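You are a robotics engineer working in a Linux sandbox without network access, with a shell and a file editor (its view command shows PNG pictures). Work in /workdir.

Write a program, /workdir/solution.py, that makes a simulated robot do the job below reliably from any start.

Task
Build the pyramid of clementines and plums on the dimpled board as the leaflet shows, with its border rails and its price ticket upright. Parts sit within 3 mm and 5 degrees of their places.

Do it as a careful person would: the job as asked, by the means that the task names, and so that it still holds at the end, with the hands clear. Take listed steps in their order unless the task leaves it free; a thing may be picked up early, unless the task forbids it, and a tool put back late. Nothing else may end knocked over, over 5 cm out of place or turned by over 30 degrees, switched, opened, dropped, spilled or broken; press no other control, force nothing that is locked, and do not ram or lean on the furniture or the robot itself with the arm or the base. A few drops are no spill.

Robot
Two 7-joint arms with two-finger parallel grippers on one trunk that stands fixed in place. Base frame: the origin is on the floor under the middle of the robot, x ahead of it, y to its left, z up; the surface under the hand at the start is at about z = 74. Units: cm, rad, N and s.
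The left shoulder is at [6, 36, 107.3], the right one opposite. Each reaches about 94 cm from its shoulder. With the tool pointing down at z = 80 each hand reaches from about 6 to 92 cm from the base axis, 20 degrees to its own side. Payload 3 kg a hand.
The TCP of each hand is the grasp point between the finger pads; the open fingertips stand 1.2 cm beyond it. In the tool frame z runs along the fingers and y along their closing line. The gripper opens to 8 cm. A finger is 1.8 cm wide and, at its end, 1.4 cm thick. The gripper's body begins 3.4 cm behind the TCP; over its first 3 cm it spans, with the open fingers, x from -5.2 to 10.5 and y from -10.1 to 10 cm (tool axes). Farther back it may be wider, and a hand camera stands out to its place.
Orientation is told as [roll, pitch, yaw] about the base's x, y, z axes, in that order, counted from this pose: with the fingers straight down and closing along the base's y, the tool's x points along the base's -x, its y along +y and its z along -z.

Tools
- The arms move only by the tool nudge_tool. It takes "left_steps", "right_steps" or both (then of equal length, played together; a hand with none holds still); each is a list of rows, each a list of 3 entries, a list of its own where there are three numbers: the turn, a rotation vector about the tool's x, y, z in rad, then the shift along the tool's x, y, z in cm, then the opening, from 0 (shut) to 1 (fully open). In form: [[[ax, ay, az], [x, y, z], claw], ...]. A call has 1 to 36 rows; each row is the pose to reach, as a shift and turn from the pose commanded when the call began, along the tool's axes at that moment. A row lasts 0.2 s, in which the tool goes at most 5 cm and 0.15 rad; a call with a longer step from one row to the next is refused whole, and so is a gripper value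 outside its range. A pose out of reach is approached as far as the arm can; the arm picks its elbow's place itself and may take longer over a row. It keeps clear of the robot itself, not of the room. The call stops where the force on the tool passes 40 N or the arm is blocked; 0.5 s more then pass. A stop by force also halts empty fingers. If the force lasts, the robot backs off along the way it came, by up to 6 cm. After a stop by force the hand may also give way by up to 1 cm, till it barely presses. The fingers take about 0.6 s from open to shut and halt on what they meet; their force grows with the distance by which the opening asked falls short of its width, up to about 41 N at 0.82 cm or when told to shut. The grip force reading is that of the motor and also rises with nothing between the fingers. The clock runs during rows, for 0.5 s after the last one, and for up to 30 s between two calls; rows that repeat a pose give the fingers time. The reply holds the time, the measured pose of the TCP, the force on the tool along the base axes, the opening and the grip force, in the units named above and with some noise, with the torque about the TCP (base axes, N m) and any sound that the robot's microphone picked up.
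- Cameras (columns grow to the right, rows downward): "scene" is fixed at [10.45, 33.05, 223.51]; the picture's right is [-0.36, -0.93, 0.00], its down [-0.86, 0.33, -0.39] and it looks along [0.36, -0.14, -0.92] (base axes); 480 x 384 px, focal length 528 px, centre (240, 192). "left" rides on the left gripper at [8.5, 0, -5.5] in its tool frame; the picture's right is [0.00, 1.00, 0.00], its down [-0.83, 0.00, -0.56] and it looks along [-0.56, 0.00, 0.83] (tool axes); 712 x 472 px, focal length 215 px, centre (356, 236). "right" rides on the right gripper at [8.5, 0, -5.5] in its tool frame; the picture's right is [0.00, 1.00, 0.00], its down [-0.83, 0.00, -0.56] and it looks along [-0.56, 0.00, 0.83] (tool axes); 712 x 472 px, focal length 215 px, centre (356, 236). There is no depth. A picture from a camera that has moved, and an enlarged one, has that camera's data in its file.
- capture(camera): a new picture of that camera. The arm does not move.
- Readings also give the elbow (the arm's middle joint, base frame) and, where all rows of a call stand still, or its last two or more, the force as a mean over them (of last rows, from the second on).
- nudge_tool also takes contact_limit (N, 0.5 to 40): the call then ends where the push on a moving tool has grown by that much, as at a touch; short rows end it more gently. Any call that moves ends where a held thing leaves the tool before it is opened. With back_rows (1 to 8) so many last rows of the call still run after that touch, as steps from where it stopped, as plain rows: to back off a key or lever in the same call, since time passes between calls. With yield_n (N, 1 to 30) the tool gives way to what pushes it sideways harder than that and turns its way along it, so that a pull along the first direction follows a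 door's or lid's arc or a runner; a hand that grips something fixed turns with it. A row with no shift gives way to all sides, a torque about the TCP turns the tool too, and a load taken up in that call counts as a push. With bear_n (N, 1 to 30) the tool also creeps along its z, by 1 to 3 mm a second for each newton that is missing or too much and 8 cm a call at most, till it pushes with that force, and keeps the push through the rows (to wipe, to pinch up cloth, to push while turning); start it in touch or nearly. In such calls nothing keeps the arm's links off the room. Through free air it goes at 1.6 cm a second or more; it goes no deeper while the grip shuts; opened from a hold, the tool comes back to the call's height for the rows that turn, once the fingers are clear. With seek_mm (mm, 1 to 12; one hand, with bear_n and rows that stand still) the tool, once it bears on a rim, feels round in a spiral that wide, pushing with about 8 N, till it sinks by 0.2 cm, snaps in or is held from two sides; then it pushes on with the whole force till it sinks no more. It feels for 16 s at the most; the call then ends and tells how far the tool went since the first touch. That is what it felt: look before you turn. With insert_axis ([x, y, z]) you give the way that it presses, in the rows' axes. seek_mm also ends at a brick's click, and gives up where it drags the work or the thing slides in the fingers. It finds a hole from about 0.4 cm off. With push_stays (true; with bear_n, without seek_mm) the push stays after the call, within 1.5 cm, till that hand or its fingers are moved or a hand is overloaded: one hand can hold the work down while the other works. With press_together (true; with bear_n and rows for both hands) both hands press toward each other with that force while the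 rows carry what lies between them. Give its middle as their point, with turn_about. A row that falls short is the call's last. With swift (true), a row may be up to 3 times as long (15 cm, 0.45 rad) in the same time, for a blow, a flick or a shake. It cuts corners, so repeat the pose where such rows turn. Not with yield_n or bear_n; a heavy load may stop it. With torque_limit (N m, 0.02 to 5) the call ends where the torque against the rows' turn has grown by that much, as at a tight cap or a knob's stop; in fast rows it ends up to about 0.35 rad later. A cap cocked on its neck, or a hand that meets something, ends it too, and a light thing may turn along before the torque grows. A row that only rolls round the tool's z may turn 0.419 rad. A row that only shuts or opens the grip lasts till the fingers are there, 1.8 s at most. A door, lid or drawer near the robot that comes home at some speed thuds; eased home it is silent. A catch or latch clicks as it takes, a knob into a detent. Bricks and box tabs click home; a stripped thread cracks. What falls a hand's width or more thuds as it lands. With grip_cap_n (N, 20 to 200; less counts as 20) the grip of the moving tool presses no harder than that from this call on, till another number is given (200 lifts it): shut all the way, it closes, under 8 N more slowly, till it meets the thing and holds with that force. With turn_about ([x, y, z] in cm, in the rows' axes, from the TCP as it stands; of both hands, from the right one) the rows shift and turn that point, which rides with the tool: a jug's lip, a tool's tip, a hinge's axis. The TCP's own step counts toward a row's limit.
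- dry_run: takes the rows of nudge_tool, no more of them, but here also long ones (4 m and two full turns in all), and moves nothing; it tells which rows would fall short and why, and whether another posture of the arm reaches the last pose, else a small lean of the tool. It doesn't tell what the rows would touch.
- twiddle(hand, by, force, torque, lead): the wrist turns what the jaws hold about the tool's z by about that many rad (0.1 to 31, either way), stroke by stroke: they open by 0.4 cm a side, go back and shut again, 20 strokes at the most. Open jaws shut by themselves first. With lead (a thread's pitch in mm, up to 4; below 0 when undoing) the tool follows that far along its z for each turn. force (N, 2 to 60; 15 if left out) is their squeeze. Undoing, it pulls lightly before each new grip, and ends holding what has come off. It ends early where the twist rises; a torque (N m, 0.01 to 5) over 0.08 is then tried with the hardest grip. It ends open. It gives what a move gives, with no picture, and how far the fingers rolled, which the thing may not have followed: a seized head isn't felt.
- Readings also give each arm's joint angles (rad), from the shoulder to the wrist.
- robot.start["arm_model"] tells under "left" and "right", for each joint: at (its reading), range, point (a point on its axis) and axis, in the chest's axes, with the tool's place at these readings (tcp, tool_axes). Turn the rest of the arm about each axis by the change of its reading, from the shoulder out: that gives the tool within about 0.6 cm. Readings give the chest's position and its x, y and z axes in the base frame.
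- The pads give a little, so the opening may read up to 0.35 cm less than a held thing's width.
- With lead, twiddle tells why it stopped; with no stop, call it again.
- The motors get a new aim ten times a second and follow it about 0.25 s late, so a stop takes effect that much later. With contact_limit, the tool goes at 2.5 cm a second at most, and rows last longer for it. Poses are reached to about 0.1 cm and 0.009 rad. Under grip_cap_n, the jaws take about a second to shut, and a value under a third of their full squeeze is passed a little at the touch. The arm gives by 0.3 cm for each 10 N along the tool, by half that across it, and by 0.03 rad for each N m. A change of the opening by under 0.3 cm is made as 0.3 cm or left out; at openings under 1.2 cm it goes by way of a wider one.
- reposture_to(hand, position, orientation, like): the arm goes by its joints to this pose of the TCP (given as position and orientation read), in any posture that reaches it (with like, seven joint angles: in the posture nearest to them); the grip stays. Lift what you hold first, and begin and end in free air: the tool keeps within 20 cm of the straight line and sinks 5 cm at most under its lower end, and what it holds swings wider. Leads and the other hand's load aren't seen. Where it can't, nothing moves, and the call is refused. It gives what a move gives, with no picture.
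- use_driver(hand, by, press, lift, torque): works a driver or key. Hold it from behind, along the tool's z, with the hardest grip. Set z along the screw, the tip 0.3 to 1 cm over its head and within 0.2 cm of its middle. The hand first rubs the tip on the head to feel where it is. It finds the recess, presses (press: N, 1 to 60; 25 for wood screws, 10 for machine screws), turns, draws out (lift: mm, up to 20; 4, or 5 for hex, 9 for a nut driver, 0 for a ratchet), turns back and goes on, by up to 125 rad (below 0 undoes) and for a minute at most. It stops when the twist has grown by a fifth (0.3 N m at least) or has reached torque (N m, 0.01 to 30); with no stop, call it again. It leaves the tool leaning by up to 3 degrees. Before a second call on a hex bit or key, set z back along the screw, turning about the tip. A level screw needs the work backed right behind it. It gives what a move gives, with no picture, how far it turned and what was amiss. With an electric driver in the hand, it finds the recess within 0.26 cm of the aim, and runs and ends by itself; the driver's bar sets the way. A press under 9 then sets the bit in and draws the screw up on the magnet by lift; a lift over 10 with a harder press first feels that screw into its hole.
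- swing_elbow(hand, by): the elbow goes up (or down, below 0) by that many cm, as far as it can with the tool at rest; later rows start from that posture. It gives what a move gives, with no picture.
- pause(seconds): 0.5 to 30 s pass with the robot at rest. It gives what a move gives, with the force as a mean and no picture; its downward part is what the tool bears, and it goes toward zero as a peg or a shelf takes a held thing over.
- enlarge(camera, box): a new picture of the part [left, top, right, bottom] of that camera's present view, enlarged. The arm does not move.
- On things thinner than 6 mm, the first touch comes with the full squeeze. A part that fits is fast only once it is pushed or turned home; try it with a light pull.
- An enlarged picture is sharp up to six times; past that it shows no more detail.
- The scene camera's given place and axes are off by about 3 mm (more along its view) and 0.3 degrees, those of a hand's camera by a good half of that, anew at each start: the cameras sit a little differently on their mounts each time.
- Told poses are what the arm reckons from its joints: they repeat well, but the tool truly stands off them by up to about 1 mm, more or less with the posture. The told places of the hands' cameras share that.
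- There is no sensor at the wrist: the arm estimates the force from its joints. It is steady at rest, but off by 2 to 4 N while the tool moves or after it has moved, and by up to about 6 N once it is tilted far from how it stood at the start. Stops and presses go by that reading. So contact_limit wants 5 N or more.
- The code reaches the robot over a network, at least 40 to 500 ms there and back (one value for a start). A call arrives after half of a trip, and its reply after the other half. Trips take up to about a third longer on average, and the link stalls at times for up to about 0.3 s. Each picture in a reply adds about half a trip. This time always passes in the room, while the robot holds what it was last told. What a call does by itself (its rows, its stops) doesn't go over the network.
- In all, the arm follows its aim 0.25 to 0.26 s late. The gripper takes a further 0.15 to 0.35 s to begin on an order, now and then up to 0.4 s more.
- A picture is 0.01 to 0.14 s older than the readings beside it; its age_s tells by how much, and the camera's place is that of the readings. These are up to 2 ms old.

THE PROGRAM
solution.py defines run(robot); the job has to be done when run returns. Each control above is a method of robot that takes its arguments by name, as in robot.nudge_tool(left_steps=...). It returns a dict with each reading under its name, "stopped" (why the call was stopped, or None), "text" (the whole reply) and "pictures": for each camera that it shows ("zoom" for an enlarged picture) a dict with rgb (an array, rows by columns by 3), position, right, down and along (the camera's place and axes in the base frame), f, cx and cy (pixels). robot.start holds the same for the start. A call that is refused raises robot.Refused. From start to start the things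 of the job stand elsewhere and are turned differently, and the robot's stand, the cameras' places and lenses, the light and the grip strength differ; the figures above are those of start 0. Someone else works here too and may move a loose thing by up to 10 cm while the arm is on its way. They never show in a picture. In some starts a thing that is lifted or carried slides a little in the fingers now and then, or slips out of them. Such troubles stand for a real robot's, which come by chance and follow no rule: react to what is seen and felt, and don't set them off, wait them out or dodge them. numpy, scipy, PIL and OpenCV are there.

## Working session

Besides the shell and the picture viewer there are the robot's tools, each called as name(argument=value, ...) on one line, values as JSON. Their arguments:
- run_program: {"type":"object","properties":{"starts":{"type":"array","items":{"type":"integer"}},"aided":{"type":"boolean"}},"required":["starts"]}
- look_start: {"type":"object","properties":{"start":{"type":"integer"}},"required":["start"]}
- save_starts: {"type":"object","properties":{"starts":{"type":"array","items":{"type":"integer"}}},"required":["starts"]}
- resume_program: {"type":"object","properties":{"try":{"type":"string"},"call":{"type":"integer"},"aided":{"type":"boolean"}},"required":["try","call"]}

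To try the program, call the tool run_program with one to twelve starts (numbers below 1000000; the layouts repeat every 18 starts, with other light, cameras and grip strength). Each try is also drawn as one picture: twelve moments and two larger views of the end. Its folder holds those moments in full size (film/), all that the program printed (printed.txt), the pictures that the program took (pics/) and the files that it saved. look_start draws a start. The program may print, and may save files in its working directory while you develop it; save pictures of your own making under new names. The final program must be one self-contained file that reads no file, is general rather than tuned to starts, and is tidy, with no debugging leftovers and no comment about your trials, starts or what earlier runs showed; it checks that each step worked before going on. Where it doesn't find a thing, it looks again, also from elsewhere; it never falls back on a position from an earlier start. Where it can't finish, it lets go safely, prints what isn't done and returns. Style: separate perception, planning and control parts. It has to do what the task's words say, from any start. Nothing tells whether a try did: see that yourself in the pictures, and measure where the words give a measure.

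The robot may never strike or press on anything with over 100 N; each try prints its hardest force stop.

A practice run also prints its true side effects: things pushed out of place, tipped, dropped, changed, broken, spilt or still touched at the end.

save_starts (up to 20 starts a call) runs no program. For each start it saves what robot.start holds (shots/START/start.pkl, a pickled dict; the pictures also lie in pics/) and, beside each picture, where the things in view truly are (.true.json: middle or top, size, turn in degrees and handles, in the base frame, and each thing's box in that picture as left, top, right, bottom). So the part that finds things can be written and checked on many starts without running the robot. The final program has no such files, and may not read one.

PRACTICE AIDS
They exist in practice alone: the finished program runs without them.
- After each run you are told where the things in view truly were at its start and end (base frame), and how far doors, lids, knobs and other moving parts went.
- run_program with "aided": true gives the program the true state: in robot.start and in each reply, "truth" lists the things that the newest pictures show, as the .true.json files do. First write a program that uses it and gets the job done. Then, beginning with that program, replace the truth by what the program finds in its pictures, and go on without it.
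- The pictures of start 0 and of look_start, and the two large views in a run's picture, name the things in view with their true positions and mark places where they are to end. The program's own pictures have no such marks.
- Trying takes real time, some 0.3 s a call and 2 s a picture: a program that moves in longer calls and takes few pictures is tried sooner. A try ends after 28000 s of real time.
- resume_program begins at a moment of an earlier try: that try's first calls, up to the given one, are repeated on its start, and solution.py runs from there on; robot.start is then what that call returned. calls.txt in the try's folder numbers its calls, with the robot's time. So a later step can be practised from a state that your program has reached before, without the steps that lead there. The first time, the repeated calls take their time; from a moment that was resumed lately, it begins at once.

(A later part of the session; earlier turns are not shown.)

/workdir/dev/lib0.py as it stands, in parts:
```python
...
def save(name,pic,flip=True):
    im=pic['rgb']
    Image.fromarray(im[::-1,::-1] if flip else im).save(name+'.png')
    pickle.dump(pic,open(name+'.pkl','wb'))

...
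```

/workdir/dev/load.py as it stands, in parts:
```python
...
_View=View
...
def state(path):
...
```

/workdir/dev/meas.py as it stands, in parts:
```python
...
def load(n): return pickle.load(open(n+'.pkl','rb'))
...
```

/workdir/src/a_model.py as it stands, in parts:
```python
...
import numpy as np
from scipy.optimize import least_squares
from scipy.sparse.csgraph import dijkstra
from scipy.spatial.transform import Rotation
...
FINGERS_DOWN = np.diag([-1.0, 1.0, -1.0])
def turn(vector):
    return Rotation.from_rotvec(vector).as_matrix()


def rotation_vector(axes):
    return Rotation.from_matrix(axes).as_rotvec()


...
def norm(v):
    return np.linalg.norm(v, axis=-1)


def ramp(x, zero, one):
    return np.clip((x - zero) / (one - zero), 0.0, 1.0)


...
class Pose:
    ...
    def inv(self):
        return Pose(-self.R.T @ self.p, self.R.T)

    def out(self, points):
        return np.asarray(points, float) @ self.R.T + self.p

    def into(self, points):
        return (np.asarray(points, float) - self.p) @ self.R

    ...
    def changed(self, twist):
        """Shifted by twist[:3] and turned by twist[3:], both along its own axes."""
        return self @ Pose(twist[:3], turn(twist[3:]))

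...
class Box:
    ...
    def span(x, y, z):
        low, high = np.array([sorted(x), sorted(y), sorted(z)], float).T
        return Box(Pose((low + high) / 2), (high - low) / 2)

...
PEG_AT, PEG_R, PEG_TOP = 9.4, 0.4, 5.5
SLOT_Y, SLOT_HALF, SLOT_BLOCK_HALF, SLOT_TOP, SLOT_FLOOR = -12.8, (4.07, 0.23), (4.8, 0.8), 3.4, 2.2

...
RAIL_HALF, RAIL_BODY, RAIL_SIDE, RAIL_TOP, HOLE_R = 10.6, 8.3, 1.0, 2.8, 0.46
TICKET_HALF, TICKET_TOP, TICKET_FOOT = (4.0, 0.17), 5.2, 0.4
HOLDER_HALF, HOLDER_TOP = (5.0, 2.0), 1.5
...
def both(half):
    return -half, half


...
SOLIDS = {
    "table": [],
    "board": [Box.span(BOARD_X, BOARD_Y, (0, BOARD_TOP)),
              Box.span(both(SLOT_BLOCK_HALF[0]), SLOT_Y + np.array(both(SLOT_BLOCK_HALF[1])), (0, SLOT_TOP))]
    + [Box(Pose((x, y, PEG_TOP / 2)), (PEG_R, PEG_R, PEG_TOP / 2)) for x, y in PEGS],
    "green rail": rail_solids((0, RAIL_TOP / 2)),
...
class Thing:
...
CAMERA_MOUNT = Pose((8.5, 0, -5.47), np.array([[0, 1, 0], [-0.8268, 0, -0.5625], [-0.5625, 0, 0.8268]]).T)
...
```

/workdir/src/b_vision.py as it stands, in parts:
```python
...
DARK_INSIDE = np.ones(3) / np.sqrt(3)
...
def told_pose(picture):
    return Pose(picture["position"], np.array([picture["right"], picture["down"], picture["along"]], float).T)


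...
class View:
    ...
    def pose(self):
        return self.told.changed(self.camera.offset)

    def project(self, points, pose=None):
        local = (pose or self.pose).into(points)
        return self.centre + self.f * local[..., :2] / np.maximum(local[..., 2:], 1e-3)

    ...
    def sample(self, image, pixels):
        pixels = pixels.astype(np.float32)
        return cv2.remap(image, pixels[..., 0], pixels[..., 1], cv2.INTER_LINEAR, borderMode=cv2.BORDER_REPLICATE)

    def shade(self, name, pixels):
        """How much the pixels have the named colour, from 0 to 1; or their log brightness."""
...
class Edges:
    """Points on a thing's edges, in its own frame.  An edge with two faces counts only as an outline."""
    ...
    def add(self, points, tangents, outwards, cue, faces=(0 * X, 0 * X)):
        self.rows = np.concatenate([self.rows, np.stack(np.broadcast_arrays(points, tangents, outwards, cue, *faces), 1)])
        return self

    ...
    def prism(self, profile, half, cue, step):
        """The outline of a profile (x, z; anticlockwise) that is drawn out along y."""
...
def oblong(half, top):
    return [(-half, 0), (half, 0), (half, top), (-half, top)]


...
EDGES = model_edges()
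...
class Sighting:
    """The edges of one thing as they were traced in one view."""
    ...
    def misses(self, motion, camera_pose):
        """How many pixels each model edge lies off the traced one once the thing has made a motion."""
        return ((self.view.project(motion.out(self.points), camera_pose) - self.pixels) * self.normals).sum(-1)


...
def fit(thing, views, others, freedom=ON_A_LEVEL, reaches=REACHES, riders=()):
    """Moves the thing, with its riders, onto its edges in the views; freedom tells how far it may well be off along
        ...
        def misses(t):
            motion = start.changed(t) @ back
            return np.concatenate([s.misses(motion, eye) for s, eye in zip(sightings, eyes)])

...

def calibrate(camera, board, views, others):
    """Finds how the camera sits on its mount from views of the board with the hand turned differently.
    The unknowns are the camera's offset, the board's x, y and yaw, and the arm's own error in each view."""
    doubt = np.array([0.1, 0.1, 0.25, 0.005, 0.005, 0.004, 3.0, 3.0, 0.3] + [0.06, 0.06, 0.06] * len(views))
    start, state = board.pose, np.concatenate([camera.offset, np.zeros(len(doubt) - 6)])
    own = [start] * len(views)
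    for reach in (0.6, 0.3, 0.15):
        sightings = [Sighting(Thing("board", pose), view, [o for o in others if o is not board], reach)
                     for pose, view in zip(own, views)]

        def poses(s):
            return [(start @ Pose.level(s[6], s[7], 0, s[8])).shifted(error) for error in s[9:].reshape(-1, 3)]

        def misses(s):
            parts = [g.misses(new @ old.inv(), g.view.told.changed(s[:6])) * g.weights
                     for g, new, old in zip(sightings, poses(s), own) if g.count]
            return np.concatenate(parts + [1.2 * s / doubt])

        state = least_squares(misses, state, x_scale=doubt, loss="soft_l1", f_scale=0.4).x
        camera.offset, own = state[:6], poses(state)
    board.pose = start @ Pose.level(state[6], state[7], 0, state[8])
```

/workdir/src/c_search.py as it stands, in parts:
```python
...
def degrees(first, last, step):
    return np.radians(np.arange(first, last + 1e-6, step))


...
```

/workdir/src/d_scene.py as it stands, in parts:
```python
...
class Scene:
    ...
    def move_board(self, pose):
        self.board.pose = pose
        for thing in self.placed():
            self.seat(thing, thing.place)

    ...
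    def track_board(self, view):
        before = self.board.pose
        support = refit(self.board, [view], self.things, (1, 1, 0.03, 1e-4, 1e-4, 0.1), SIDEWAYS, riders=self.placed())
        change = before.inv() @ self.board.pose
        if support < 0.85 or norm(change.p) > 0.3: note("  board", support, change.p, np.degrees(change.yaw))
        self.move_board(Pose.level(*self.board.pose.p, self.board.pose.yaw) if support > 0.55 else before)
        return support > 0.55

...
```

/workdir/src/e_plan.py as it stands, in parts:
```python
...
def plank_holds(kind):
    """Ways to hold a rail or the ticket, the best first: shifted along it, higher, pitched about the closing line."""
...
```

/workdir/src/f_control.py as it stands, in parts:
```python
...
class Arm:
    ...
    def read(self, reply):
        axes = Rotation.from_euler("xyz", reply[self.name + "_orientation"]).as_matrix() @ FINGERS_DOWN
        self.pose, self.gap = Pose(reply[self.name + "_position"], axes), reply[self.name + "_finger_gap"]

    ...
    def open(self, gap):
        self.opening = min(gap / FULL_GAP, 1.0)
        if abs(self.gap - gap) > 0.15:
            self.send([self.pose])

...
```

```bash
cd /workdir && cat runs/013_start2/log.txt | head -30; tail -60 runs/012_start2/log.txt | cut -c1-200; cat > dev/t5.py <<'EOF'
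exec(open('/workdir/dev/load.py').read())
D=pickle.load(open('runs/013_start2/x1.pkl','rb'))
ims=[]
for k in ('gate','grip','lift','aside','above','down'):
    ims.append(D[k+'z']['rgb'][::-1,::-1][:,200:512])
Image.fromarray(np.hstack(ims)).save('/tmp/a.png')
print(D['gatez']['f'],D['gatez']['cx'],D['gatez']['cy'],D['gatez']['rgb'].shape)
EOF
python3 dev/t5.py
```

```text
[340 694]  put [  0.  -12.8   2.2] [38.27  7.93 80.77] yaw -92 lean [-0. -1.] gap 1.4 hold [ 0.58 -0.    4.61] cost 1.24
[342 695]   board 0.81 [-0.03  0.01  0.01] 0.17
[342 695]   held 0.87 [-0.46 -0.01  0.18] [-0.11  0.27  0.06]
[342 695]  put [  0.  -12.8   2.2] [38.27  7.48 80.61] yaw -92 lean [ 0. -2.] gap 1.4 hold [ 1.03 -0.01  4.42] cost 1.94
[344 697]   board 0.78 [ 0.03  0.03 -0.02] 0.01
[344 697]   held 0.89 [ 0.13 -0.    0.02] [-0.07  1.6  -0.04]
[344 697]  put [  0.  -12.8   2.2] [38.3   7.69 80.59] yaw -92 lean [ 0. -3.] gap 1.4 hold [ 0.91 -0.02  4.41] cost 1.41
[346 698]   board 0.76 [-0.03 -0.03 -0.  ] 0.01
[346 698]   held 0.9 [-0.36 -0.01  0.07] [-0.1  -1.22  0.04]
[346 698]  put [  0.  -12.8   2.2] [38.26  7.27 80.5 ] yaw -92 lean [ 0. -2.] gap 1.4 hold [ 1.26 -0.03  4.32] cost 2.64
[348 699]   board 0.8 [0.03 0.03 0.01] -0.04
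[348 699]   held 0.88 [ 0.3  -0.   -0.05] [-0.07  1.29 -0.05]
[348 699]  put [  0.  -12.8   2.2] [38.3   7.65 80.58] yaw -92 lean [ 0. -3.] gap 1.4 hold [ 0.96 -0.03  4.38] cost 1.30
[350 701]   board 0.75 [-0.01 -0.03 -0.01] -0.01
[350 701]   held 0.86 [-0.1  -0.01 -0.02] [-0.06 -1.49  0.02]
[354 713]    ! left stopped in row 4 (left hand): the force on the tool changed by as much as was asked; the commanded pose now lies on the row's line, as far along as the tool got ["stopped in row 4 
[362 734]   sits white rail 0.96 1 0.27 0.58
[362 734] == placed 18 setbacks 1 missing 0
[362 734]  take ticket [70.67 44.18 80.78] yaw 95 lean [-0. -0.] gap 2.3 hold [0.  0.  4.9] cost 1.41
[366 748]   loose ticket 0.67 True [ 0.1  -1.21  0.  ]
[369 753]   gripped 0.3 [ 0.01 -0.05  0.  ]
[370 754]  put [  0.  -12.8   2.2] [38.4   6.97 81.09] yaw -92 lean [0. 0.] gap 1.4 hold [1.5 0.  4.9] cost 1.17
[375 768]   board 0.8 [ 0.13 -0.14 -0.03] -0.04
[375 768]   held 0.79 [-0.34  0.01  0.26] [-0.06 -1.25  1.21]
[375 768]  put [  0.  -12.8   2.2] [38.18  6.41 80.76] yaw -93 lean [0. 1.] gap 1.4 hold [1.84 0.01 4.64] cost 1.06
[377 770]   board 0.82 [ 0.77 -0.14  0.02] 2.22
[377 770]   held 0.74 [-0.28 -0.04 -0.37] [ -0.06 -10.93   0.73]
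[377 770]  put [  0.  -12.8   2.2] [38.06  3.96 80.64] yaw -92 lean [ 0. 12.] gap 1.4 hold [ 2.12 -0.04  5.01] cost 1.45
[379 772]   board 0.8 [ 1.01 -0.37 -0.06] 2.84
[379 772]   held 0.73 [ 0.57 -0.08  0.  ] [ 0.   -2.98  0.7 ]
[379 772]  put [  0.  -12.8   2.2] [37.88  2.66 80.44] yaw -89 lean [-0. 15.] gap 1.4 hold [ 1.56 -0.1   4.89] cost 3.81
[381 775]   board 0.8 [ 0.83 -0.37 -0.02] 2.73
[381 775]   held 0.68 [ 0.32 -0.03  0.02] [ 0.   -1.53 -0.14]
[393 810]   board 0.85 [-0.12  0.17  0.01] 0.32
[393 810]   sits white rail 0.97 1 0.32 0.45
[393 810] lost white rail [51.31 -4.06 76.17]
[393 810] == placed 17 setbacks 2 missing 1
[395 813] lost plum [52.84  8.34 81.37]
[395 813]   sits green rail 0.68 1 0.26 0.31
[395 813]   sits white rail 1.0 1 0.06 0.48
[395 813] found []
[398 825]   board 0.83 [ 0.1  -0.14  0.  ] -0.35
[398 825] lost clementine [55.25 11.27 78.32]
[398 825]   sits clementine 0.74 0.69 0.06 0.0
[398 825]   sits green rail 0.72 1 0.23 0.1
[398 825]   sits white rail 1.0 1 0.05 0.47
[398 825] found []
[401 837] found []
[404 848]   board 0.78 [-0.05  0.05  0.01] 0.11
[404 848] found []
[407 859] found []
[409 864] found []
[412 871] found [('clementine', [55.5, 11.1, 78.1]), ('plum', [52.8, 8.1, 81.2])]
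[415 880] found []
[418 889] found []
[420 894] found []
[422 898] found []
Not finished: no white rail was found.  Still to be placed: white rail, ticket.
mount [ 8.48 -0.05 -5.47 -0.01 -0.   -0.04] [0.05 0.03 0.02 0.05 0.04 0.04]
mount [ 8.42 -0.05 -5.46  0.01 -0.01 -0.04] [0.07 0.05 0.02 0.06 0.05 0.05]
375.1 356.0 185.3 (472, 712, 3)cat: runs/013_start2/log.txt: No such file or directory
```

View /tmp/a.png

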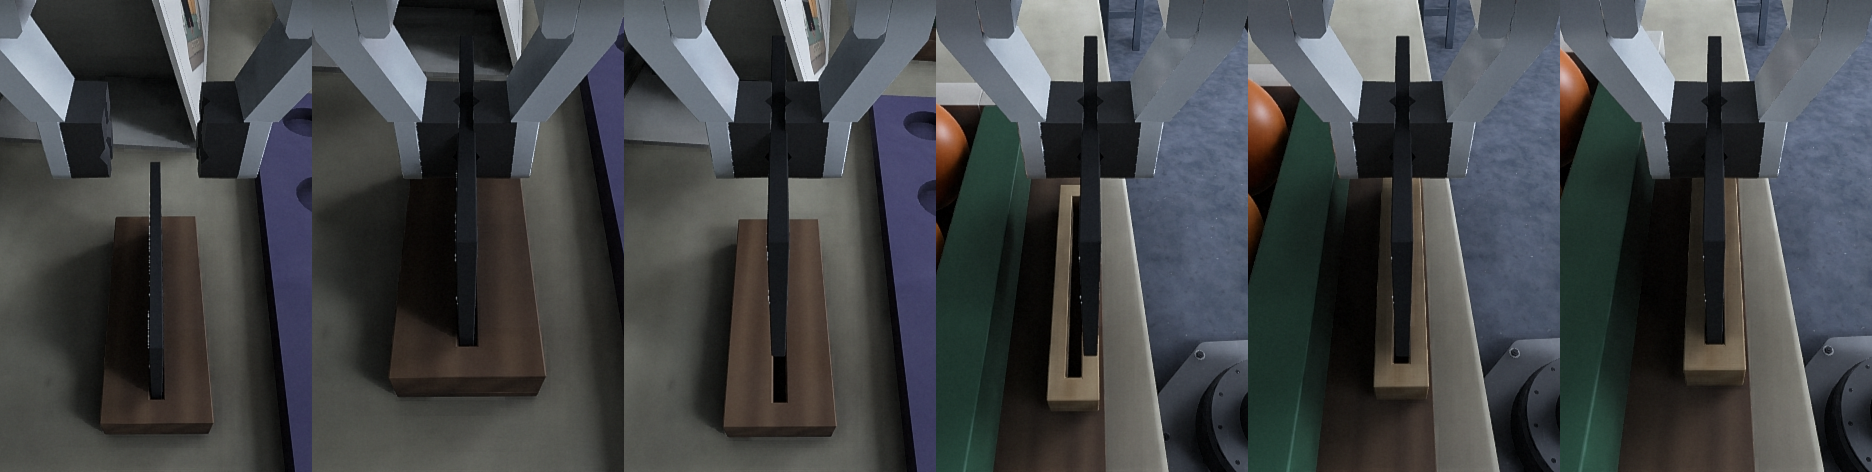

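```bash
cd /workdir && cat > dev/t5.py <<'EOF'
exec(open('/workdir/dev/load.py').read())
import matplotlib; matplotlib.use('Agg'); import matplotlib.pyplot as plt
D=pickle.load(open('runs/013_start2/x1.pkl','rb'))
s,cams=state('runs/012_start2/state_328.pkl')
hold=plank_holds('ticket')[0][0]
fig,ax=plt.subplots(5,1,figsize=(14,12))
for a,k in zip(ax,('grip','lift','aside','above','down')):
  for z in ('','z'):
    v=_View(D[k+z],cams['left'],Pose(*D[k]['tool']),D[k]['gap'])
    T=v.tool@hold
    eye=T.into(v.pose.p)
    if z=='': print(k,eye)
    sg=np.sign(eye[0])
    C=np.array([[-4*sg,0,5.2],[4*sg,0,5.2],[4*sg,0,0]])
    ang=lambda P:np.arctan2(eye[2]-P[...,2],sg*(eye[0]-P[...,0]))
    th=np.linspace(0.3,1.35,700)
    P=np.stack([eye[0]-sg*9*np.cos(th),0*th,eye[2]-9*np.sin(th)],1)
    L=np.mean([v.shade('light',v.project(T.out(P+Y*d))[None])[0] for d in (-.06,0,.06)],0)
    a.plot(th,L)
    for c in ang(C): a.axvline(c,color='k',lw=.5)
    a.set_title(k)
plt.tight_layout();plt.savefig('/tmp/a.png',dpi=90)
EOF
python3 dev/t5.py
```

```text
Traceback (most recent call last):
  File "/workdir/dev/t5.py", line 2, in <module>
    import matplotlib; matplotlib.use('Agg'); import matplotlib.pyplot as plt
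    ^^^^^^^^^^^^^^^^^
ModuleNotFoundError: No module named 'matplotlib'
```

View /tmp/a.png

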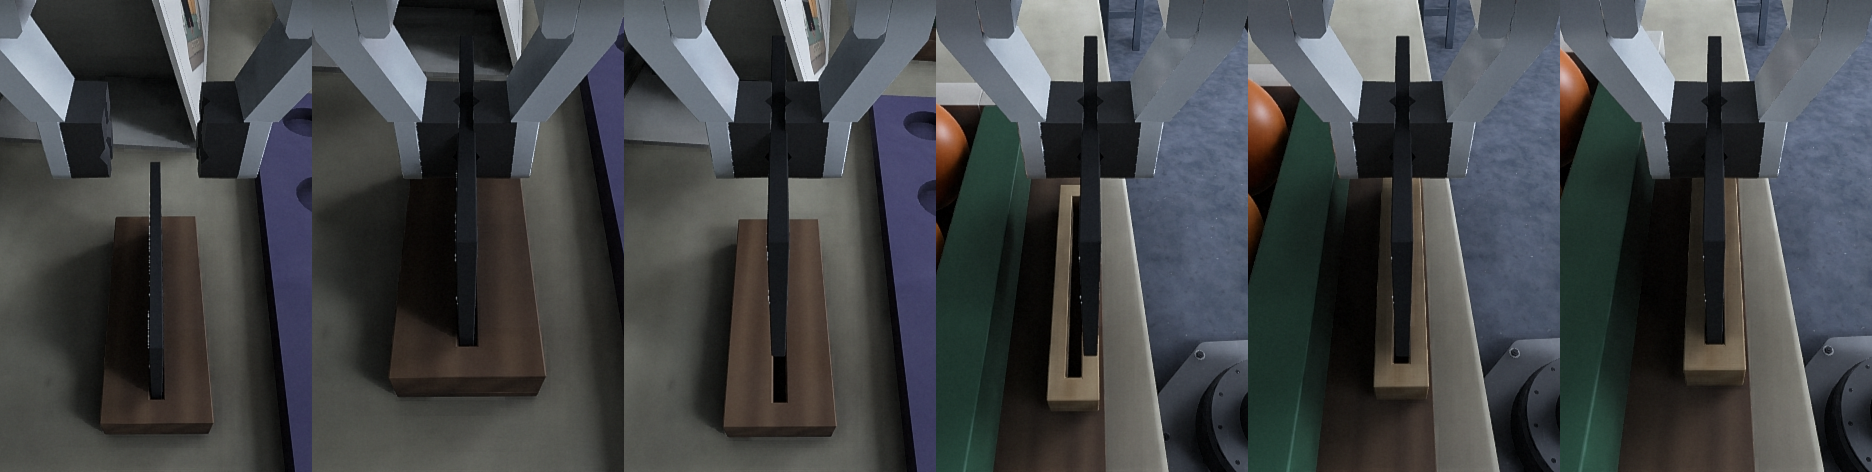

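```bash
cd /workdir && cat > dev/t5.py <<'EOF'
exec(open('/workdir/dev/load.py').read())
D=pickle.load(open('runs/013_start2/x1.pkl','rb'))
s,cams=state('runs/012_start2/state_328.pkl')
hold=plank_holds('ticket')[0][0]
ims=[]
for k in ('grip','lift','aside','above','down'):
  im=np.full((170,1050,3),255,np.uint8)
  for z in ('','z'):
    v=_View(D[k+z],cams['left'],Pose(*D[k]['tool']),D[k]['gap'])
    T=v.tool@hold
    eye=T.into(v.pose.p)
    if z=='': print(k,eye)
    sg=np.sign(eye[0])
    C=np.array([[-4*sg,0,5.2],[4*sg,0,5.2],[4*sg,0,0]])
    ang=lambda P:np.arctan2(eye[2]-P[...,2],sg*(eye[0]-P[...,0]))
    th=np.linspace(0.3,1.35,1050)
    P=np.stack([eye[0]-sg*9*np.cos(th),0*th,eye[2]-9*np.sin(th)],1)
    L=np.mean([v.shade('light',v.project(T.out(P+Y*d))[None])[0] for d in (-.06,0,.06)],0)
    cv2.polylines(im,[np.stack([np.arange(1050),20-L*50],1).astype(np.int32)],False,(255,0,0) if z else (0,0,255))
    for c in ang(C): im[:,int((c-.3)*1000)]=0
  ims.append(im)
Image.fromarray(np.vstack(ims)).save('/tmp/a.png')
EOF
python3 dev/t5.py
```

```text
grip [-8.38 -0.11 10.26]
lift [-8.38 -0.08 10.28]
aside [-8.38 -0.06 10.24]
above [-8.42 -0.02 10.26]
down [-8.38 -0.08 10.26]
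```

View /tmp/a.png

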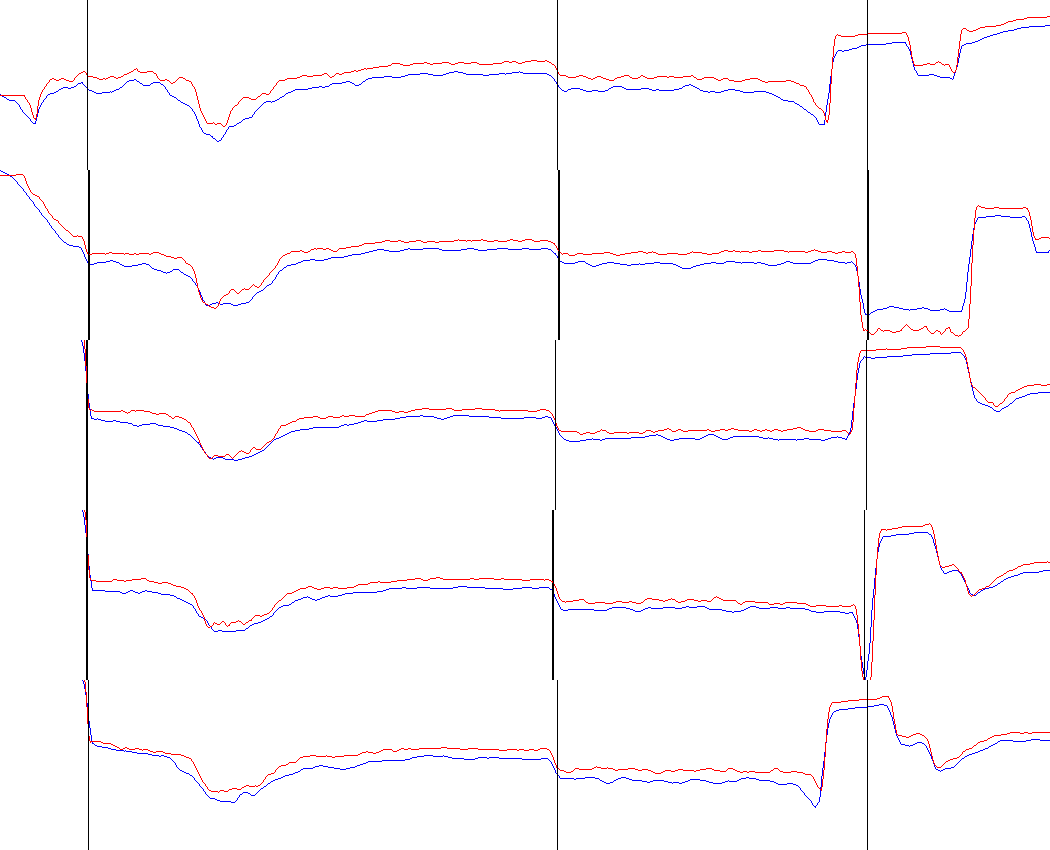

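```bash
cd /workdir && cat > dev/t6.py <<'EOF'
exec(open('/workdir/dev/load.py').read())
np.set_printoptions(precision=3)
for i in range(0,18,3):
    S=pickle.load(open(f'shots/{i}/start.pkl','rb'))
    for n in ('left','right'):
        axes = Rotation.from_euler("xyz", S[n + "_orientation"]).as_matrix() @ FINGERS_DOWN
        m=Pose(S[n+'_position'],axes).inv()@told_pose(S['pictures'][n])
        print(i,n,m.p,np.degrees(rotation_vector((CAMERA_MOUNT.inv()@m).R)),S['pictures'][n]['f'], S['pictures'][n]['position'],S[n+'_position'])
D=pickle.load(open('runs/013_start2/x1.pkl','rb'))
for k in ('gate','grip','lift','aside','above','down','left','face'):
    for z in ('','z'):
        m=Pose(*D[k]['tool']).inv()@told_pose(D[k+z]); print(k+z,m.p,np.degrees(rotation_vector((CAMERA_MOUNT.inv()@m).R)))
print(D['gate'].keys())
Image.fromarray(np.hstack([D['facez']['rgb'][::-1,::-1],D['leftz']['rgb'][::-1,::-1][:,150:560]])).save('/tmp/a.png')
EOF
python3 dev/t6.py
```

```text
0 left [ 8.57  -0.029 -5.49 ] [0.021 0.002 0.09 ] 214.6 [ 40.42  30.44 114.4 ] [48.99, 30.46, 108.91]
0 right [ 8.45 -0.11 -5.46] [-0.005  0.049  0.008] 214.6 [ 47.31 -18.79 113.01] [55.76, -18.68, 107.55]
3 left [ 8.54 -0.02 -5.46] [0.033 0.003 0.041] 214.6 [ 40.22  27.7  114.42] [48.76, 27.72, 108.96]
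3 right [ 8.44 -0.09 -5.49] [0.029 0.029 0.006] 214.6 [ 52.65 -21.96 107.68] [61.09, -21.87, 102.19]
6 left [ 8.51  0.07 -5.49] [-0.016 -0.046 -0.118] 214.6 [ 42.71  30.   107.87] [51.22, 29.93, 102.38]
6 right [ 8.571  0.007 -5.463] [-0.048 -0.065 -0.087] 214.6 [ 43.4  -22.51 112.86] [51.96, -22.5, 107.38]
9 left [ 8.56 -0.03 -5.48] [-0.067 -0.082 -0.051] 214.6 [ 45.73  36.42 108.62] [54.29, 36.45, 103.14]
9 right [ 8.439 -0.071 -5.477] [-0.026 -0.1   -0.042] 214.6 [ 45.34 -20.27 114.21] [53.79, -20.23, 108.75]
12 left [ 8.45  0.01 -5.45] [-0.075 -0.097  0.052] 214.6 [ 50.7   24.13 104.28] [59.15, 24.12, 98.83]
12 right [ 8.53  0.09 -5.49] [-0.021 -0.074  0.009] 214.6 [ 40.78 -24.18 104.58] [49.31, -24.27, 99.09]
15 left [ 8.52   0.057 -5.49 ] [0.033 0.027 0.035] 214.6 [ 42.01  38.87 108.9 ] [50.53, 38.83, 103.41]
15 right [ 8.58 -0.04 -5.45] [ 0.038  0.07  -0.06 ] 214.6 [ 43.48 -13.75 109.58] [52.06, -13.71, 104.13]
gate [ 8.438 -0.032 -5.5  ] [-0.019  0.022  0.009]
gatez [ 8.438 -0.032 -5.48 ] [-0.027  0.001 -0.006]
grip [ 8.42  -0.073 -5.465] [ 0.     0.035 -0.017]
gripz [ 8.42  -0.073 -5.465] [ 0.003  0.035 -0.014]
lift [ 8.423 -0.047 -5.485] [-0.012  0.06  -0.013]
liftz [ 8.411 -0.028 -5.475] [-0.004  0.055  0.001]
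aside [ 8.42  -0.022 -5.45 ] [-0.035  0.091 -0.093]
asidez [ 8.43  -0.032 -5.46 ] [-0.029  0.096 -0.098]
above [ 8.461  0.018 -5.47 ] [ 0.025  0.    -0.034]
abovez [ 8.461  0.008 -5.48 ] [ 0.027 -0.004 -0.03 ]
down [ 8.419 -0.045 -5.47 ] [ 0.002  0.037 -0.005]
downz [ 8.419 -0.045 -5.47 ] [ 0.002  0.037 -0.005]
left [ 8.43  -0.039 -5.452] [-0.     0.047 -0.007]
leftz [ 8.42  -0.028 -5.452] [ 0.006  0.046 -0.002]
face [ 8.552 -0.069 -5.474] [-0.056 -0.019 -0.073]
facez [ 8.552 -0.069 -5.474] [-0.056 -0.028 -0.062]
dict_keys(['position', 'right', 'down', 'along', 'f', 'cx', 'cy', 'age_s', 'rgb', 'tool', 'gap', 'truth'])
```

View /tmp/a.png

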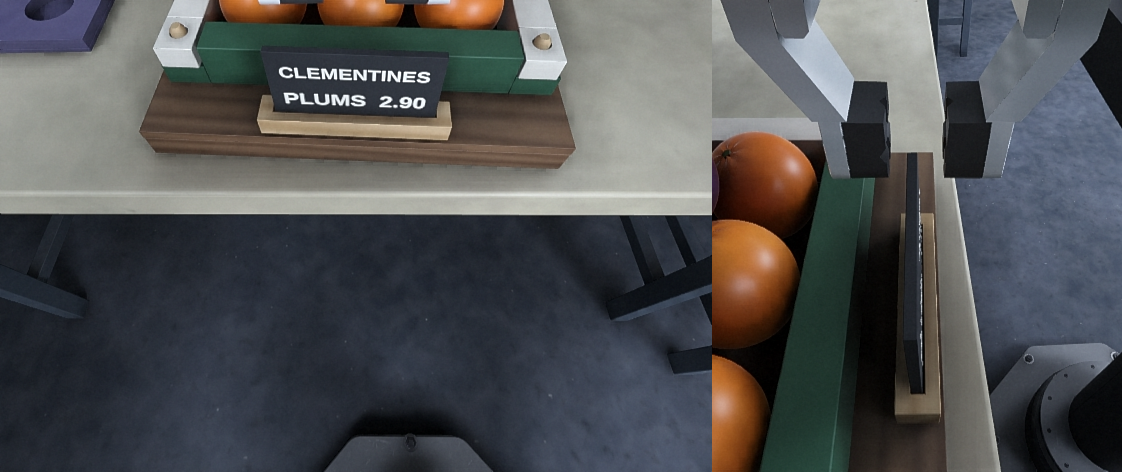

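```bash
cd /workdir && python3 - <<'EOF'
import json,glob
for i in (2,5):
    seen=set()
    for c in ('scene','left','right'):
        d=json.load(open(f'shots/{i}/pics/000_{c}.true.json'))
        for t in d['things']:
            if t['name'] in seen or any(w in t['name'] for w in ('clem','plum')): continue
            seen.add(t['name']); print(i,{k:v for k,v in t.items() if k!='box'})
EOF
ls runs/013_start2; tail -5 runs/013_start2/printed.txt | cut -c1-600
```

```text
2 {'name': 'dimpled display board', 'centre': [53.3, 8.1, 76.7], 'size': [22.4, 25.0, 5.5], 'yaw': -92.0, 'tilt': 0, 'foot_top_z': [74.0, 79.5]}
2 {'name': 'green border rail', 'centre': [38.8, -16.0, 75.4], 'size': [21.2, 2.0, 2.8], 'yaw': -89.0, 'tilt': 0, 'foot_top_z': [74.0, 76.8]}
2 {'name': 'white border rail', 'centre': [43.1, -15.7, 75.4], 'size': [21.2, 2.0, 2.8], 'yaw': -94.0, 'tilt': 0, 'foot_top_z': [74.0, 76.8]}
5 {'name': 'dimpled display board', 'centre': [69.5, -8.2, 76.7], 'size': [22.4, 25.0, 5.5], 'yaw': -91.0, 'tilt': 0, 'foot_top_z': [74.0, 79.5]}
5 {'name': 'green border rail', 'centre': [54.5, -33.6, 75.4], 'size': [21.2, 2.0, 2.8], 'yaw': -86.0, 'tilt': 0, 'foot_top_z': [74.0, 76.8]}
5 {'name': 'white border rail', 'centre': [53.3, -10.1, 75.4], 'size': [21.2, 2.0, 2.8], 'yaw': -92.0, 'tilt': 0, 'foot_top_z': [74.0, 76.8]}
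calls.txt
film
film.png
pics
printed.txt
solution.py
x1.pkl
[328 698]    ! left stopped in row 5 (left hand): the force on the tool changed by as much as was asked; the commanded pose now lies on the row's line, as far along as the tool got ["stopped in row 5 (left hand): the force on the tool changed by as much as was asked; the commanded pose now lies on the row's line, as far along as the tool got"] off [0.03 0.02 0.65] F [-0.4, 0.5, 3.5] gap 0.34
short 0.6557770595281095 [0.04 0.02 0.05]
down [38.32  8.37 81.09] [{'name': 'dimpled display board', 'centre': [49.8, 8.0, 76.7], 'size': [22.4, 25.0, 5.5], 'yaw': -93.0, 'tilt': 0, 'foot_top_z': [74.0, 79.5]}, {'name': 'dimpled display board', 'centre': [49.8, 8.0, 76.7], 'size': [22.4, 25.0, 5.5], 'yaw': -93.0, 'tilt': 0, 'foot_top_z': [74.0, 79.5]}] {'f': 375.1, 'cx': 356.0, 'cy': 185.3, 'rgb': (472, 712, 3)}
left [38.29  8.41 85.1 ] [{'name': 'dimpled display board', 'centre': [49.8, 8.0, 76.7], 'size': [22.4, 25.0, 5.5], 'yaw': -93.0, 'tilt': 0, 'foot_top_z': [74.0, 79.5]}, {'name': 'dimpled display board', 'centre': [49.8, 8.0, 76.7], 'size': [22.4, 25.0, 5.5], 'yaw': -93.0, 'tilt': 0, 'foot_top_z': [74.0, 79.5]}] {'f': 375.1, 'cx': 356.0, 'cy': 185.3, 'rgb': (472, 712, 3)}
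face [34.32  8.36 89.11] [{'name': 'dimpled display board', 'centre': [49.8, 8.0, 76.7], 'size': [22.4, 25.0, 5.5], 'yaw': -93.0, 'tilt': 0, 'foot_top_z': [74.0, 79.5]}, {'name': 'dimpled display board', 'centre': [49.8, 8.0, 76.7], 'size': [22.4, 25.0, 5.5], 'yaw': -93.0, 'tilt': 0, 'foot_top_z': [74.0, 79.5]}] {'f': 422.0, 'cx': 356.0, 'cy': 346.1, 'rgb': (472, 712, 3)}
```

```bash
cd /workdir && cat > dev/t7.py <<'EOF'
exec(open('/workdir/dev/load.py').read())
np.set_printoptions(precision=3)
D=pickle.load(open('runs/013_start2/x1.pkl','rb'))
s,cams=state('runs/012_start2/state_328.pkl')
s.things=[t for t in s.things if t.kind!='ticket']
V={k:_View(D[k],cams['left'],Pose(*D[k.rstrip('z')]['tool']),D[k.rstrip('z')]['gap']) for k in D if k!='board'}
for half in (0.13,0.15,0.17):
  EDGES['ticket']=Edges().prism(oblong(4,5.0),half,DARK_INSIDE,0.25); SOLIDS['ticket']=[Box.span(both(4),both(half),(0,5.0))]
  for k in ('left','leftz','face','facez','down','downz'):
    s.move_board(Pose(*D['board'])); s.track_board(V[k.rstrip('z')])
    T0=s.board.pose@Pose((0,SLOT_Y,2.4)); t=Thing('ticket',T0)
    sup=fit(t,[V[k]],s.things+[t],(0.1,0.1,0.1,0.1,0.01,0.02) if 'face' in k else (1e-3,0.1,1e-3,0.1,1e-4,0.02),(0.5,0.3,0.15,0.1))
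    o=T0.inv()@t.pose
    g=Sighting(t,V[k],s.things+[t],0.1); m=g.misses(Pose(),V[k].pose)/g.scale
    print(half,k,np.round(sup,2),o.p,np.degrees(rotation_vector(o.R)),'bias',np.median(m[g.weights>.9]).round(3))
EOF
python3 dev/t7.py
```

```text
0.13 left [ 0.66 66.  ] [0.    0.031 0.   ] [-2.247  0.    -0.244] bias -0.005
0.13 leftz [ 0.74 66.  ] [-0.    -0.129  0.   ] [-0.779 -0.     2.648] bias 0.003
  board 0.8086596811535214 [-0.111  0.058  0.021] 0.24338159873892287
0.13 face [ 0.46 68.  ] [ 0.01  -0.012  0.022] [-3.073  0.026 -0.065] bias -0.014
  board 0.8086596811535214 [-0.111  0.058  0.021] 0.24338159873892287
0.13 facez [ 0.45 68.  ] [ 0.02  -0.015  0.028] [-2.832  0.018 -0.274] bias -0.002
  board 0.7878361111451287 [-0.077  0.02   0.031] 0.3443477695776141
0.13 down [ 0.5 68. ] [ 0.    -0.085  0.   ] [-0.781  0.     0.679] bias -0.008
  board 0.7878361111451287 [-0.077  0.02   0.031] 0.3443477695776141
0.13 downz [ 0.84 38.  ] [0.    0.027 0.   ] [0.578 0.    0.76 ] bias -0.007
0.15 left [ 0.68 66.  ] [0.    0.044 0.   ] [-1.783  0.    -0.018] bias -0.005
0.15 leftz [ 0.81 66.  ] [0.    0.011 0.   ] [-2.373  0.    -0.257] bias -0.001
  board 0.8086596811535214 [-0.111  0.058  0.021] 0.24338159873892287
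0.15 face [ 0.47 68.  ] [ 0.01  -0.012  0.018] [-2.888  0.028 -0.062] bias -0.013
  board 0.8086596811535214 [-0.111  0.058  0.021] 0.24338159873892287
0.15 facez [ 0.47 68.  ] [ 0.015 -0.025  0.03 ] [-2.701  0.067 -0.215] bias -0.004
  board 0.7878361111451287 [-0.077  0.02   0.031] 0.3443477695776141
0.15 down [ 0.49 69.  ] [ 0.    -0.087  0.   ] [-0.771  0.     0.36 ] bias -0.009
  board 0.7878361111451287 [-0.077  0.02   0.031] 0.3443477695776141
0.15 downz [ 0.51 68.  ] [ 0.    -0.101  0.   ] [-0.39  -0.    -0.356] bias -0.005
0.17 left [ 0.71 66.  ] [0.    0.051 0.   ] [-1.423  0.     0.159] bias -0.003
0.17 leftz [ 0.83 66.  ] [0.    0.014 0.   ] [-2.078  0.    -0.126] bias -0.0
  board 0.8086596811535214 [-0.111  0.058  0.021] 0.24338159873892287
0.17 face [ 0.45 68.  ] [ 0.011 -0.01   0.016] [-2.652  0.038 -0.055] bias -0.007
  board 0.8086596811535214 [-0.111  0.058  0.021] 0.24338159873892287
0.17 facez [ 0.47 68.  ] [ 0.013 -0.026  0.028] [-2.496  0.098 -0.18 ] bias -0.002
  board 0.7878361111451287 [-0.077  0.02   0.031] 0.3443477695776141
0.17 down [ 0.62 69.  ] [ 0.    -0.093  0.   ] [-0.774 -0.    -0.043] bias -0.012
  board 0.7878361111451287 [-0.077  0.02   0.031] 0.3443477695776141
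0.17 downz [ 0.75 38.  ] [ 0.    -0.045  0.   ] [-0.651  0.    -0.466] bias -0.055
```

```bash
cd /workdir && python3 - <<'EOF'
import re
def sub(f,a,b,n=1):
    s=open(f).read(); assert s.count(a)>=1,(f,a); assert n==0 or s.count(a)==n,(f,a,s.count(a)); open(f,'w').write(s.replace(a,b))
sub('src/a_model.py','(4.07, 0.23), (4.8, 0.8), 3.4, 2.2','(4.07, 0.23), (4.8, 0.8), 3.4, 2.4')
sub('src/a_model.py','(4.0, 0.17), 5.2, 0.4','(4.0, 0.17), 5.0, 0.6')
sub('src/a_model.py','from scipy.optimize import least_squares\n','from scipy.ndimage import gaussian_filter1d\nfrom scipy.optimize import least_squares\nfrom scipy.signal import find_peaks\n')
sub('src/b_vision.py','''def calibrate(camera''','''def fit_edge_on(ticket, view, sunk):
    """A ticket between the fingers is seen edge-on.  How it has slid and swung in its plane shows only in the steps of
    brightness at its three corners in sight; no other step may lie between those, except at the pads.  Points of the
    plane are complex numbers.  sunk is how deep it stands in a slot.  Returns the share of the corners that were found."""
    grip, eye = (complex(*ticket.pose.into(point)[::2]) for point in (view.tool.p, view.pose.p))
    near = np.sign(eye.real) * TICKET_HALF[0]
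    corners = np.array([complex(-near, TICKET_TOP), complex(near, TICKET_TOP), complex(near, sunk)])
    sweep = np.linspace(-1, 1, 2001)
    line = eye + (grip - eye) * np.exp(1j * sweep)
    pixels = view.project(ticket.pose.out(np.outer(line.real, X) + np.outer(line.imag, Z)))
    light = view.sample(view.image, pixels[None])[0].mean(-1) + 0.04
    steps = np.abs(gaussian_filter1d(light, 2, order=1)) / gaussian_filter1d(light, 25) * (np.abs(sweep) > 0.13)
    marks, peaks = np.zeros(len(sweep)), find_peaks(steps, distance=8)[0]
    marks[peaks] = ramp(steps[peaks], 0.005, 0.012)
    crests, passed = np.minimum(gaussian_filter1d(marks, 3) * 7.5, 1), np.cumsum(gaussian_filter1d(marks, 3))
    x, z, swing = np.meshgrid(np.arange(-1.5, 1.5, 0.03), np.arange(-1.5, 1.5, 0.06), np.arange(-0.35, 0.35, 0.005), sparse=True)
    slid = (grip + x + 1j * z)[..., None] + (corners - grip) * np.exp(1j * swing)[..., None]
    at = np.clip(np.searchsorted(sweep, np.angle((slid - eye) / (grip - eye))), 9, len(sweep) - 10)
    between = passed[at.max(-1) - 9] - passed[at.min(-1) + 9] - crests[at[..., 1]]
    score = crests[at].sum(-1) - 0.7 * between - 0.25 * np.log1p((x / 0.1) ** 2 + (z / 0.1) ** 2 + (swing / 0.015) ** 2)
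    best = np.unravel_index(np.argmax(score), score.shape)
    far, close, _ = slid[best]
    along = (close - far) / (2 * near)
    foot = (close + far) / 2 - 1j * along * TICKET_TOP
    ticket.pose = ticket.pose.changed(np.array([foot.real, 0, foot.imag, 0, -np.angle(along), 0]))
    return float(crests[at[best]].mean())


def calibrate(camera''')
EOF
cat > dev/t7.py <<'EOF'
exec(open('/workdir/dev/load.py').read())
import time
np.set_printoptions(precision=3)
D=pickle.load(open('runs/013_start2/x1.pkl','rb'))
s,cams=state('runs/012_start2/state_328.pkl')
s.things=[t for t in s.things if t.kind!='ticket']
V={k:_View(D[k],cams['left'],Pose(*D[k.rstrip('z')]['tool']),D[k.rstrip('z')]['gap']) for k in D if k!='board'}
hold=plank_holds('ticket')[0][0]
rng=np.random.default_rng(0)
for k,sunk in (('grip',.9),('lift',0),('aside',0),('above',0),('down',1.0)):
  for z in ('','z'):
    v=V[k+z]; T0=v.tool@hold
    t=Thing('ticket',T0); t0=time.time(); r=fit_edge_on(t,v,sunk); dt=time.time()-t0
    o=T0.inv()@t.pose; errs=[]
    sup=fit(t,[v],s.things+[t],(1e-3,0.1,1e-3,0.005,1e-4,0.005),(0.2,0.12,0.08)); o2=T0.inv()@t.pose
    if not z:
      for _ in range(12):
        g=T0.into(v.tool.p); tw=Pose(g)@Pose((rng.uniform(-.7,.7),0,rng.uniform(-.7,.7)),turn(Y*rng.uniform(-.2,.2)))@Pose(-g)
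        u=Thing('ticket',T0@tw); fit_edge_on(u,v,sunk); e=T0.inv()@u.pose; errs.append(norm(e.p-o.p))
    print(k+z,round(r,2),o.p,np.degrees(rotation_vector(o.R))[1].round(2),'| lat',np.round(sup,2),o2.p[1].round(3),np.degrees(rotation_vector(o2.R))[::2],np.round(errs,2),round(dt,2))
EOF
python3 dev/t7.py
```

```text
grip 0.71 [-0.097  0.     1.109] 19.48 | lat [  0.58 108.  ] -0.026 [-0.045  0.142] [3.45 1.03 0.25 3.   0.43 0.46 2.14 0.73 0.21 0.22 3.4  3.44] 0.23
gripz 0.85 [-0.15  -0.     1.237] 19.77 | lat [  0.69 108.  ] -0.079 [-0.539 -0.042] [] 0.17
lift 0.98 [-0.007  0.     0.06 ] -0.29 | lat [ 0.87 80.  ] -0.013 [0.009 0.16 ] [1.42 0.17 0.55 0.57 0.56 0.56 0.71 2.56 2.53 0.55 0.   0.56] 0.17
liftz 0.87 [ 0.853  0.    -1.08 ] 0.57 | lat [ 0.49 62.  ] 0.059 [0.068 0.015] [] 0.16
aside 0.93 [0.023 0.    0.   ] -0.29 | lat [ 0.65 80.  ] -0.019 [0.059 0.161] [0.04 0.01 0.02 0.04 0.01 0.   0.03 1.35 0.01 0.   0.04 1.36] 0.16
asidez 0.4 [3.03  0.    1.597] -19.77 | lat [ 0.53 70.  ] -0.008 [ 0.008 -0.042] [] 0.17
above 0.96 [-0.03  0.    0.  ] -0.0 | lat [ 0.87 78.  ] -0.005 [-0.045  0.071] [0.03 1.6  1.62 1.57 1.64 2.68 2.68 0.06 2.64 0.02 2.65 1.59] 0.17
abovez 0.58 [2.701 0.    1.15 ] -16.33 | lat [ 0.48 72.  ] -0.004 [-0.078  0.161] [] 0.17
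down 0.65 [-0.009  0.     1.65 ] 17.19 | lat [ 0.44 58.  ] 0.014 [-0.015  0.02 ] [0.63 0.38 2.42 0.36 0.75 2.3  0.37 3.09 3.8  4.15 0.41 1.08] 0.17
downz 0.63 [-0.142  0.     1.185] 20.05 | lat [  0.72 108.  ] -0.038 [-0.076 -0.484] [] 0.16
```

```bash
cd /workdir && cat > dev/t8.py <<'EOF'
exec(open('/workdir/dev/load.py').read())
np.set_printoptions(precision=3)
D=pickle.load(open('runs/013_start2/x1.pkl','rb'))
s,cams=state('runs/012_start2/state_328.pkl')
V={k:_View(D[k],cams['left'],Pose(*D[k.rstrip('z')]['tool']),D[k.rstrip('z')]['gap']) for k in D if k!='board'}
hold=plank_holds('ticket')[0][0]
for k,sunk in (('grip',.9),('lift',0),('aside',0),('above',0),('down',1.0)):
    view=V[k]; ticket=Thing('ticket',view.tool@hold)
    grip, eye = (complex(*ticket.pose.into(point)[::2]) for point in (view.tool.p, view.pose.p))
    near = np.sign(eye.real) * TICKET_HALF[0]
    corners = np.array([complex(-near, TICKET_TOP), complex(near, TICKET_TOP), complex(near, sunk)])
    sweep = np.linspace(-1, 1, 2001)
    line = eye + (grip - eye) * np.exp(1j * sweep)
    pixels = view.project(ticket.pose.out(np.outer(line.real, X) + np.outer(line.imag, Z)))
    light = view.sample(view.image, pixels[None])[0].mean(-1) + 0.04
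    steps = gaussian_filter1d(light, 2, order=1) / gaussian_filter1d(light, 25)
    p=find_peaks(abs(steps),distance=8,height=0.004)[0]
    print(k,np.angle((corners-eye)/(grip-eye)),[(round(sweep[i],3),int(steps[i]*1000)) for i in p if -.8<sweep[i]<.4], light[[500,700,1150]])
EOF
python3 dev/t8.py | sed 's/np.float64//g'
```

```text
grip [ 0.181 -0.288 -0.556] [((-0.776), -4), ((-0.746), -8), ((-0.73), -7), ((-0.713), -10), ((-0.691), -70), ((-0.667), 5), ((-0.643), 65), ((-0.589), -10), ((-0.562), -116), ((-0.549), 11), ((-0.536), 14), ((-0.501), 10), ((-0.487), -5), ((-0.475), 6), ((-0.453), -9), ((-0.428), 13), ((-0.411), -9), ((-0.383), 8), ((-0.371), -5), ((-0.354), 8), ((-0.339), -11), ((-0.326), 4), ((-0.317), 5), ((-0.301), -5), ((-0.288), 30), ((-0.222), -4), ((-0.194), 8), ((-0.179), -8), ((-0.159), 4), ((-0.122), 5), ((-0.114), -5), ((-0.095), -17), ((-0.083), 12), ((-0.074), -7), ((-0.06), -4), ((-0.015), -17), ((0.005), -38), ((0.028), -15), ((0.043), -19), ((0.053), 11), ((0.061), -4), ((0.072), 42), ((0.089), 19), ((0.106), 19), ((0.117), -14), ((0.131), 10), ((0.143), 5), ((0.169), -5), ((0.184), 23), ((0.192), -16), ((0.21), -13), ((0.231), -39), ((0.248), 31), ((0.27), 14), ((0.291), 10), ((0.305), 114), ((0.331), 20), ((0.343), 9)] [0.238 0.244 0.225]
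lift [ 0.181 -0.288 -0.59 ] [((-0.785), -58), ((-0.761), 67), ((-0.743), 5), ((-0.726), -4), ((-0.702), -158), ((-0.677), 6), ((-0.668), -6), ((-0.65), -4), ((-0.589), 137), ((-0.565), 5), ((-0.544), -9), ((-0.523), 7), ((-0.513), -7), ((-0.496), 6), ((-0.455), -7), ((-0.409), 7), ((-0.376), -4), ((-0.329), -5), ((-0.317), 15), ((-0.306), -9), ((-0.287), 23), ((-0.27), -4), ((-0.205), 5), ((-0.189), -4), ((-0.171), 4), ((-0.158), -4), ((-0.134), -6), ((-0.114), 5), ((-0.103), -6), ((-0.079), -8), ((-0.059), -6), ((-0.039), -6), ((-0.028), -7), ((-0.006), -33), ((0.017), -27), ((0.036), 11), ((0.044), -9), ((0.06), -5), ((0.07), 40), ((0.091), 12), ((0.106), 10), ((0.12), 14), ((0.136), -7), ((0.15), 10), ((0.165), -4), ((0.175), -4), ((0.186), 32), ((0.201), -4), ((0.228), 52), ((0.271), 39), ((0.296), -71), ((0.308), -48), ((0.333), 20), ((0.345), 9), ((0.359), 4), ((0.392), 4)] [0.224 0.235 0.23 ]
aside [ 0.181 -0.288 -0.592] [((-0.789), -4), ((-0.759), -7), ((-0.746), -14), ((-0.735), -11), ((-0.725), 6), ((-0.701), 85), ((-0.601), 4), ((-0.59), -128), ((-0.56), -5), ((-0.543), 6), ((-0.52), -5), ((-0.462), -5), ((-0.449), 8), ((-0.437), -6), ((-0.398), 7), ((-0.383), -5), ((-0.319), -7), ((-0.288), 36), ((-0.276), -4), ((-0.258), -4), ((-0.186), -7), ((-0.17), 6), ((-0.134), -5), ((-0.112), -4), ((-0.1), 4), ((-0.09), -5), ((-0.073), -8), ((-0.058), -4), ((-0.027), -9), ((-0.002), -25), ((0.011), -13), ((0.025), -9), ((0.033), 5), ((0.045), 5), ((0.067), 23), ((0.081), 16), ((0.097), 6), ((0.111), 5), ((0.128), -4), ((0.138), 5), ((0.183), 155), ((0.204), 4), ((0.305), -111), ((0.33), 12), ((0.359), 4)] [0.211 0.2   0.298]
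above [ 0.18  -0.286 -0.59 ] [((-0.775), -6), ((-0.752), -9), ((-0.733), -13), ((-0.713), -15), ((-0.7), 33), ((-0.684), -6), ((-0.67), 71), ((-0.645), -5), ((-0.627), -5), ((-0.609), -148), ((-0.592), 50), ((-0.543), 6), ((-0.493), 5), ((-0.482), -14), ((-0.45), 4), ((-0.441), 8), ((-0.43), -4), ((-0.408), 7), ((-0.397), -7), ((-0.386), 5), ((-0.377), -7), ((-0.361), 4), ((-0.344), -7), ((-0.288), 42), ((-0.274), -4), ((-0.265), 6), ((-0.245), -4), ((-0.219), 4), ((-0.202), 4), ((-0.162), 5), ((-0.152), -8), ((-0.14), 5), ((-0.118), -8), ((-0.072), -11), ((-0.053), -10), ((-0.043), 10), ((-0.027), -16), ((-0.009), -21), ((0.017), -15), ((0.039), -11), ((0.059), 31), ((0.072), 24), ((0.087), 18), ((0.112), 8), ((0.126), -9), ((0.138), -4), ((0.146), 7), ((0.181), 155), ((0.198), 4), ((0.208), 5), ((0.221), 4), ((0.255), -4), ((0.304), -118), ((0.328), 14)] [0.212 0.204 0.311]
down [ 0.181 -0.288 -0.551] [((-0.796), 4), ((-0.728), -11), ((-0.698), -12), ((-0.688), -12), ((-0.675), -6), ((-0.663), 39), ((-0.646), -7), ((-0.625), 68), ((-0.58), -4), ((-0.557), -128), ((-0.535), 13), ((-0.507), 7), ((-0.485), 10), ((-0.471), -12), ((-0.452), -6), ((-0.438), 8), ((-0.42), -8), ((-0.41), 4), ((-0.382), -4), ((-0.359), 9), ((-0.345), -12), ((-0.333), 10), ((-0.308), 6), ((-0.299), -5), ((-0.285), 37), ((-0.27), -8), ((-0.247), 5), ((-0.207), -8), ((-0.197), 4), ((-0.162), 5), ((-0.143), -6), ((-0.096), -8), ((-0.086), -6), ((-0.078), -4), ((-0.049), -6), ((-0.031), -10), ((-0.011), -10), ((0.01), -24), ((0.02), 11), ((0.03), -18), ((0.05), 11), ((0.074), 28), ((0.096), 15), ((0.114), 5), ((0.142), 4), ((0.154), -4), ((0.163), 4), ((0.183), 149), ((0.249), 4), ((0.277), 5), ((0.306), -126), ((0.332), 15), ((0.352), 7)] [0.197 0.215 0.307]
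```

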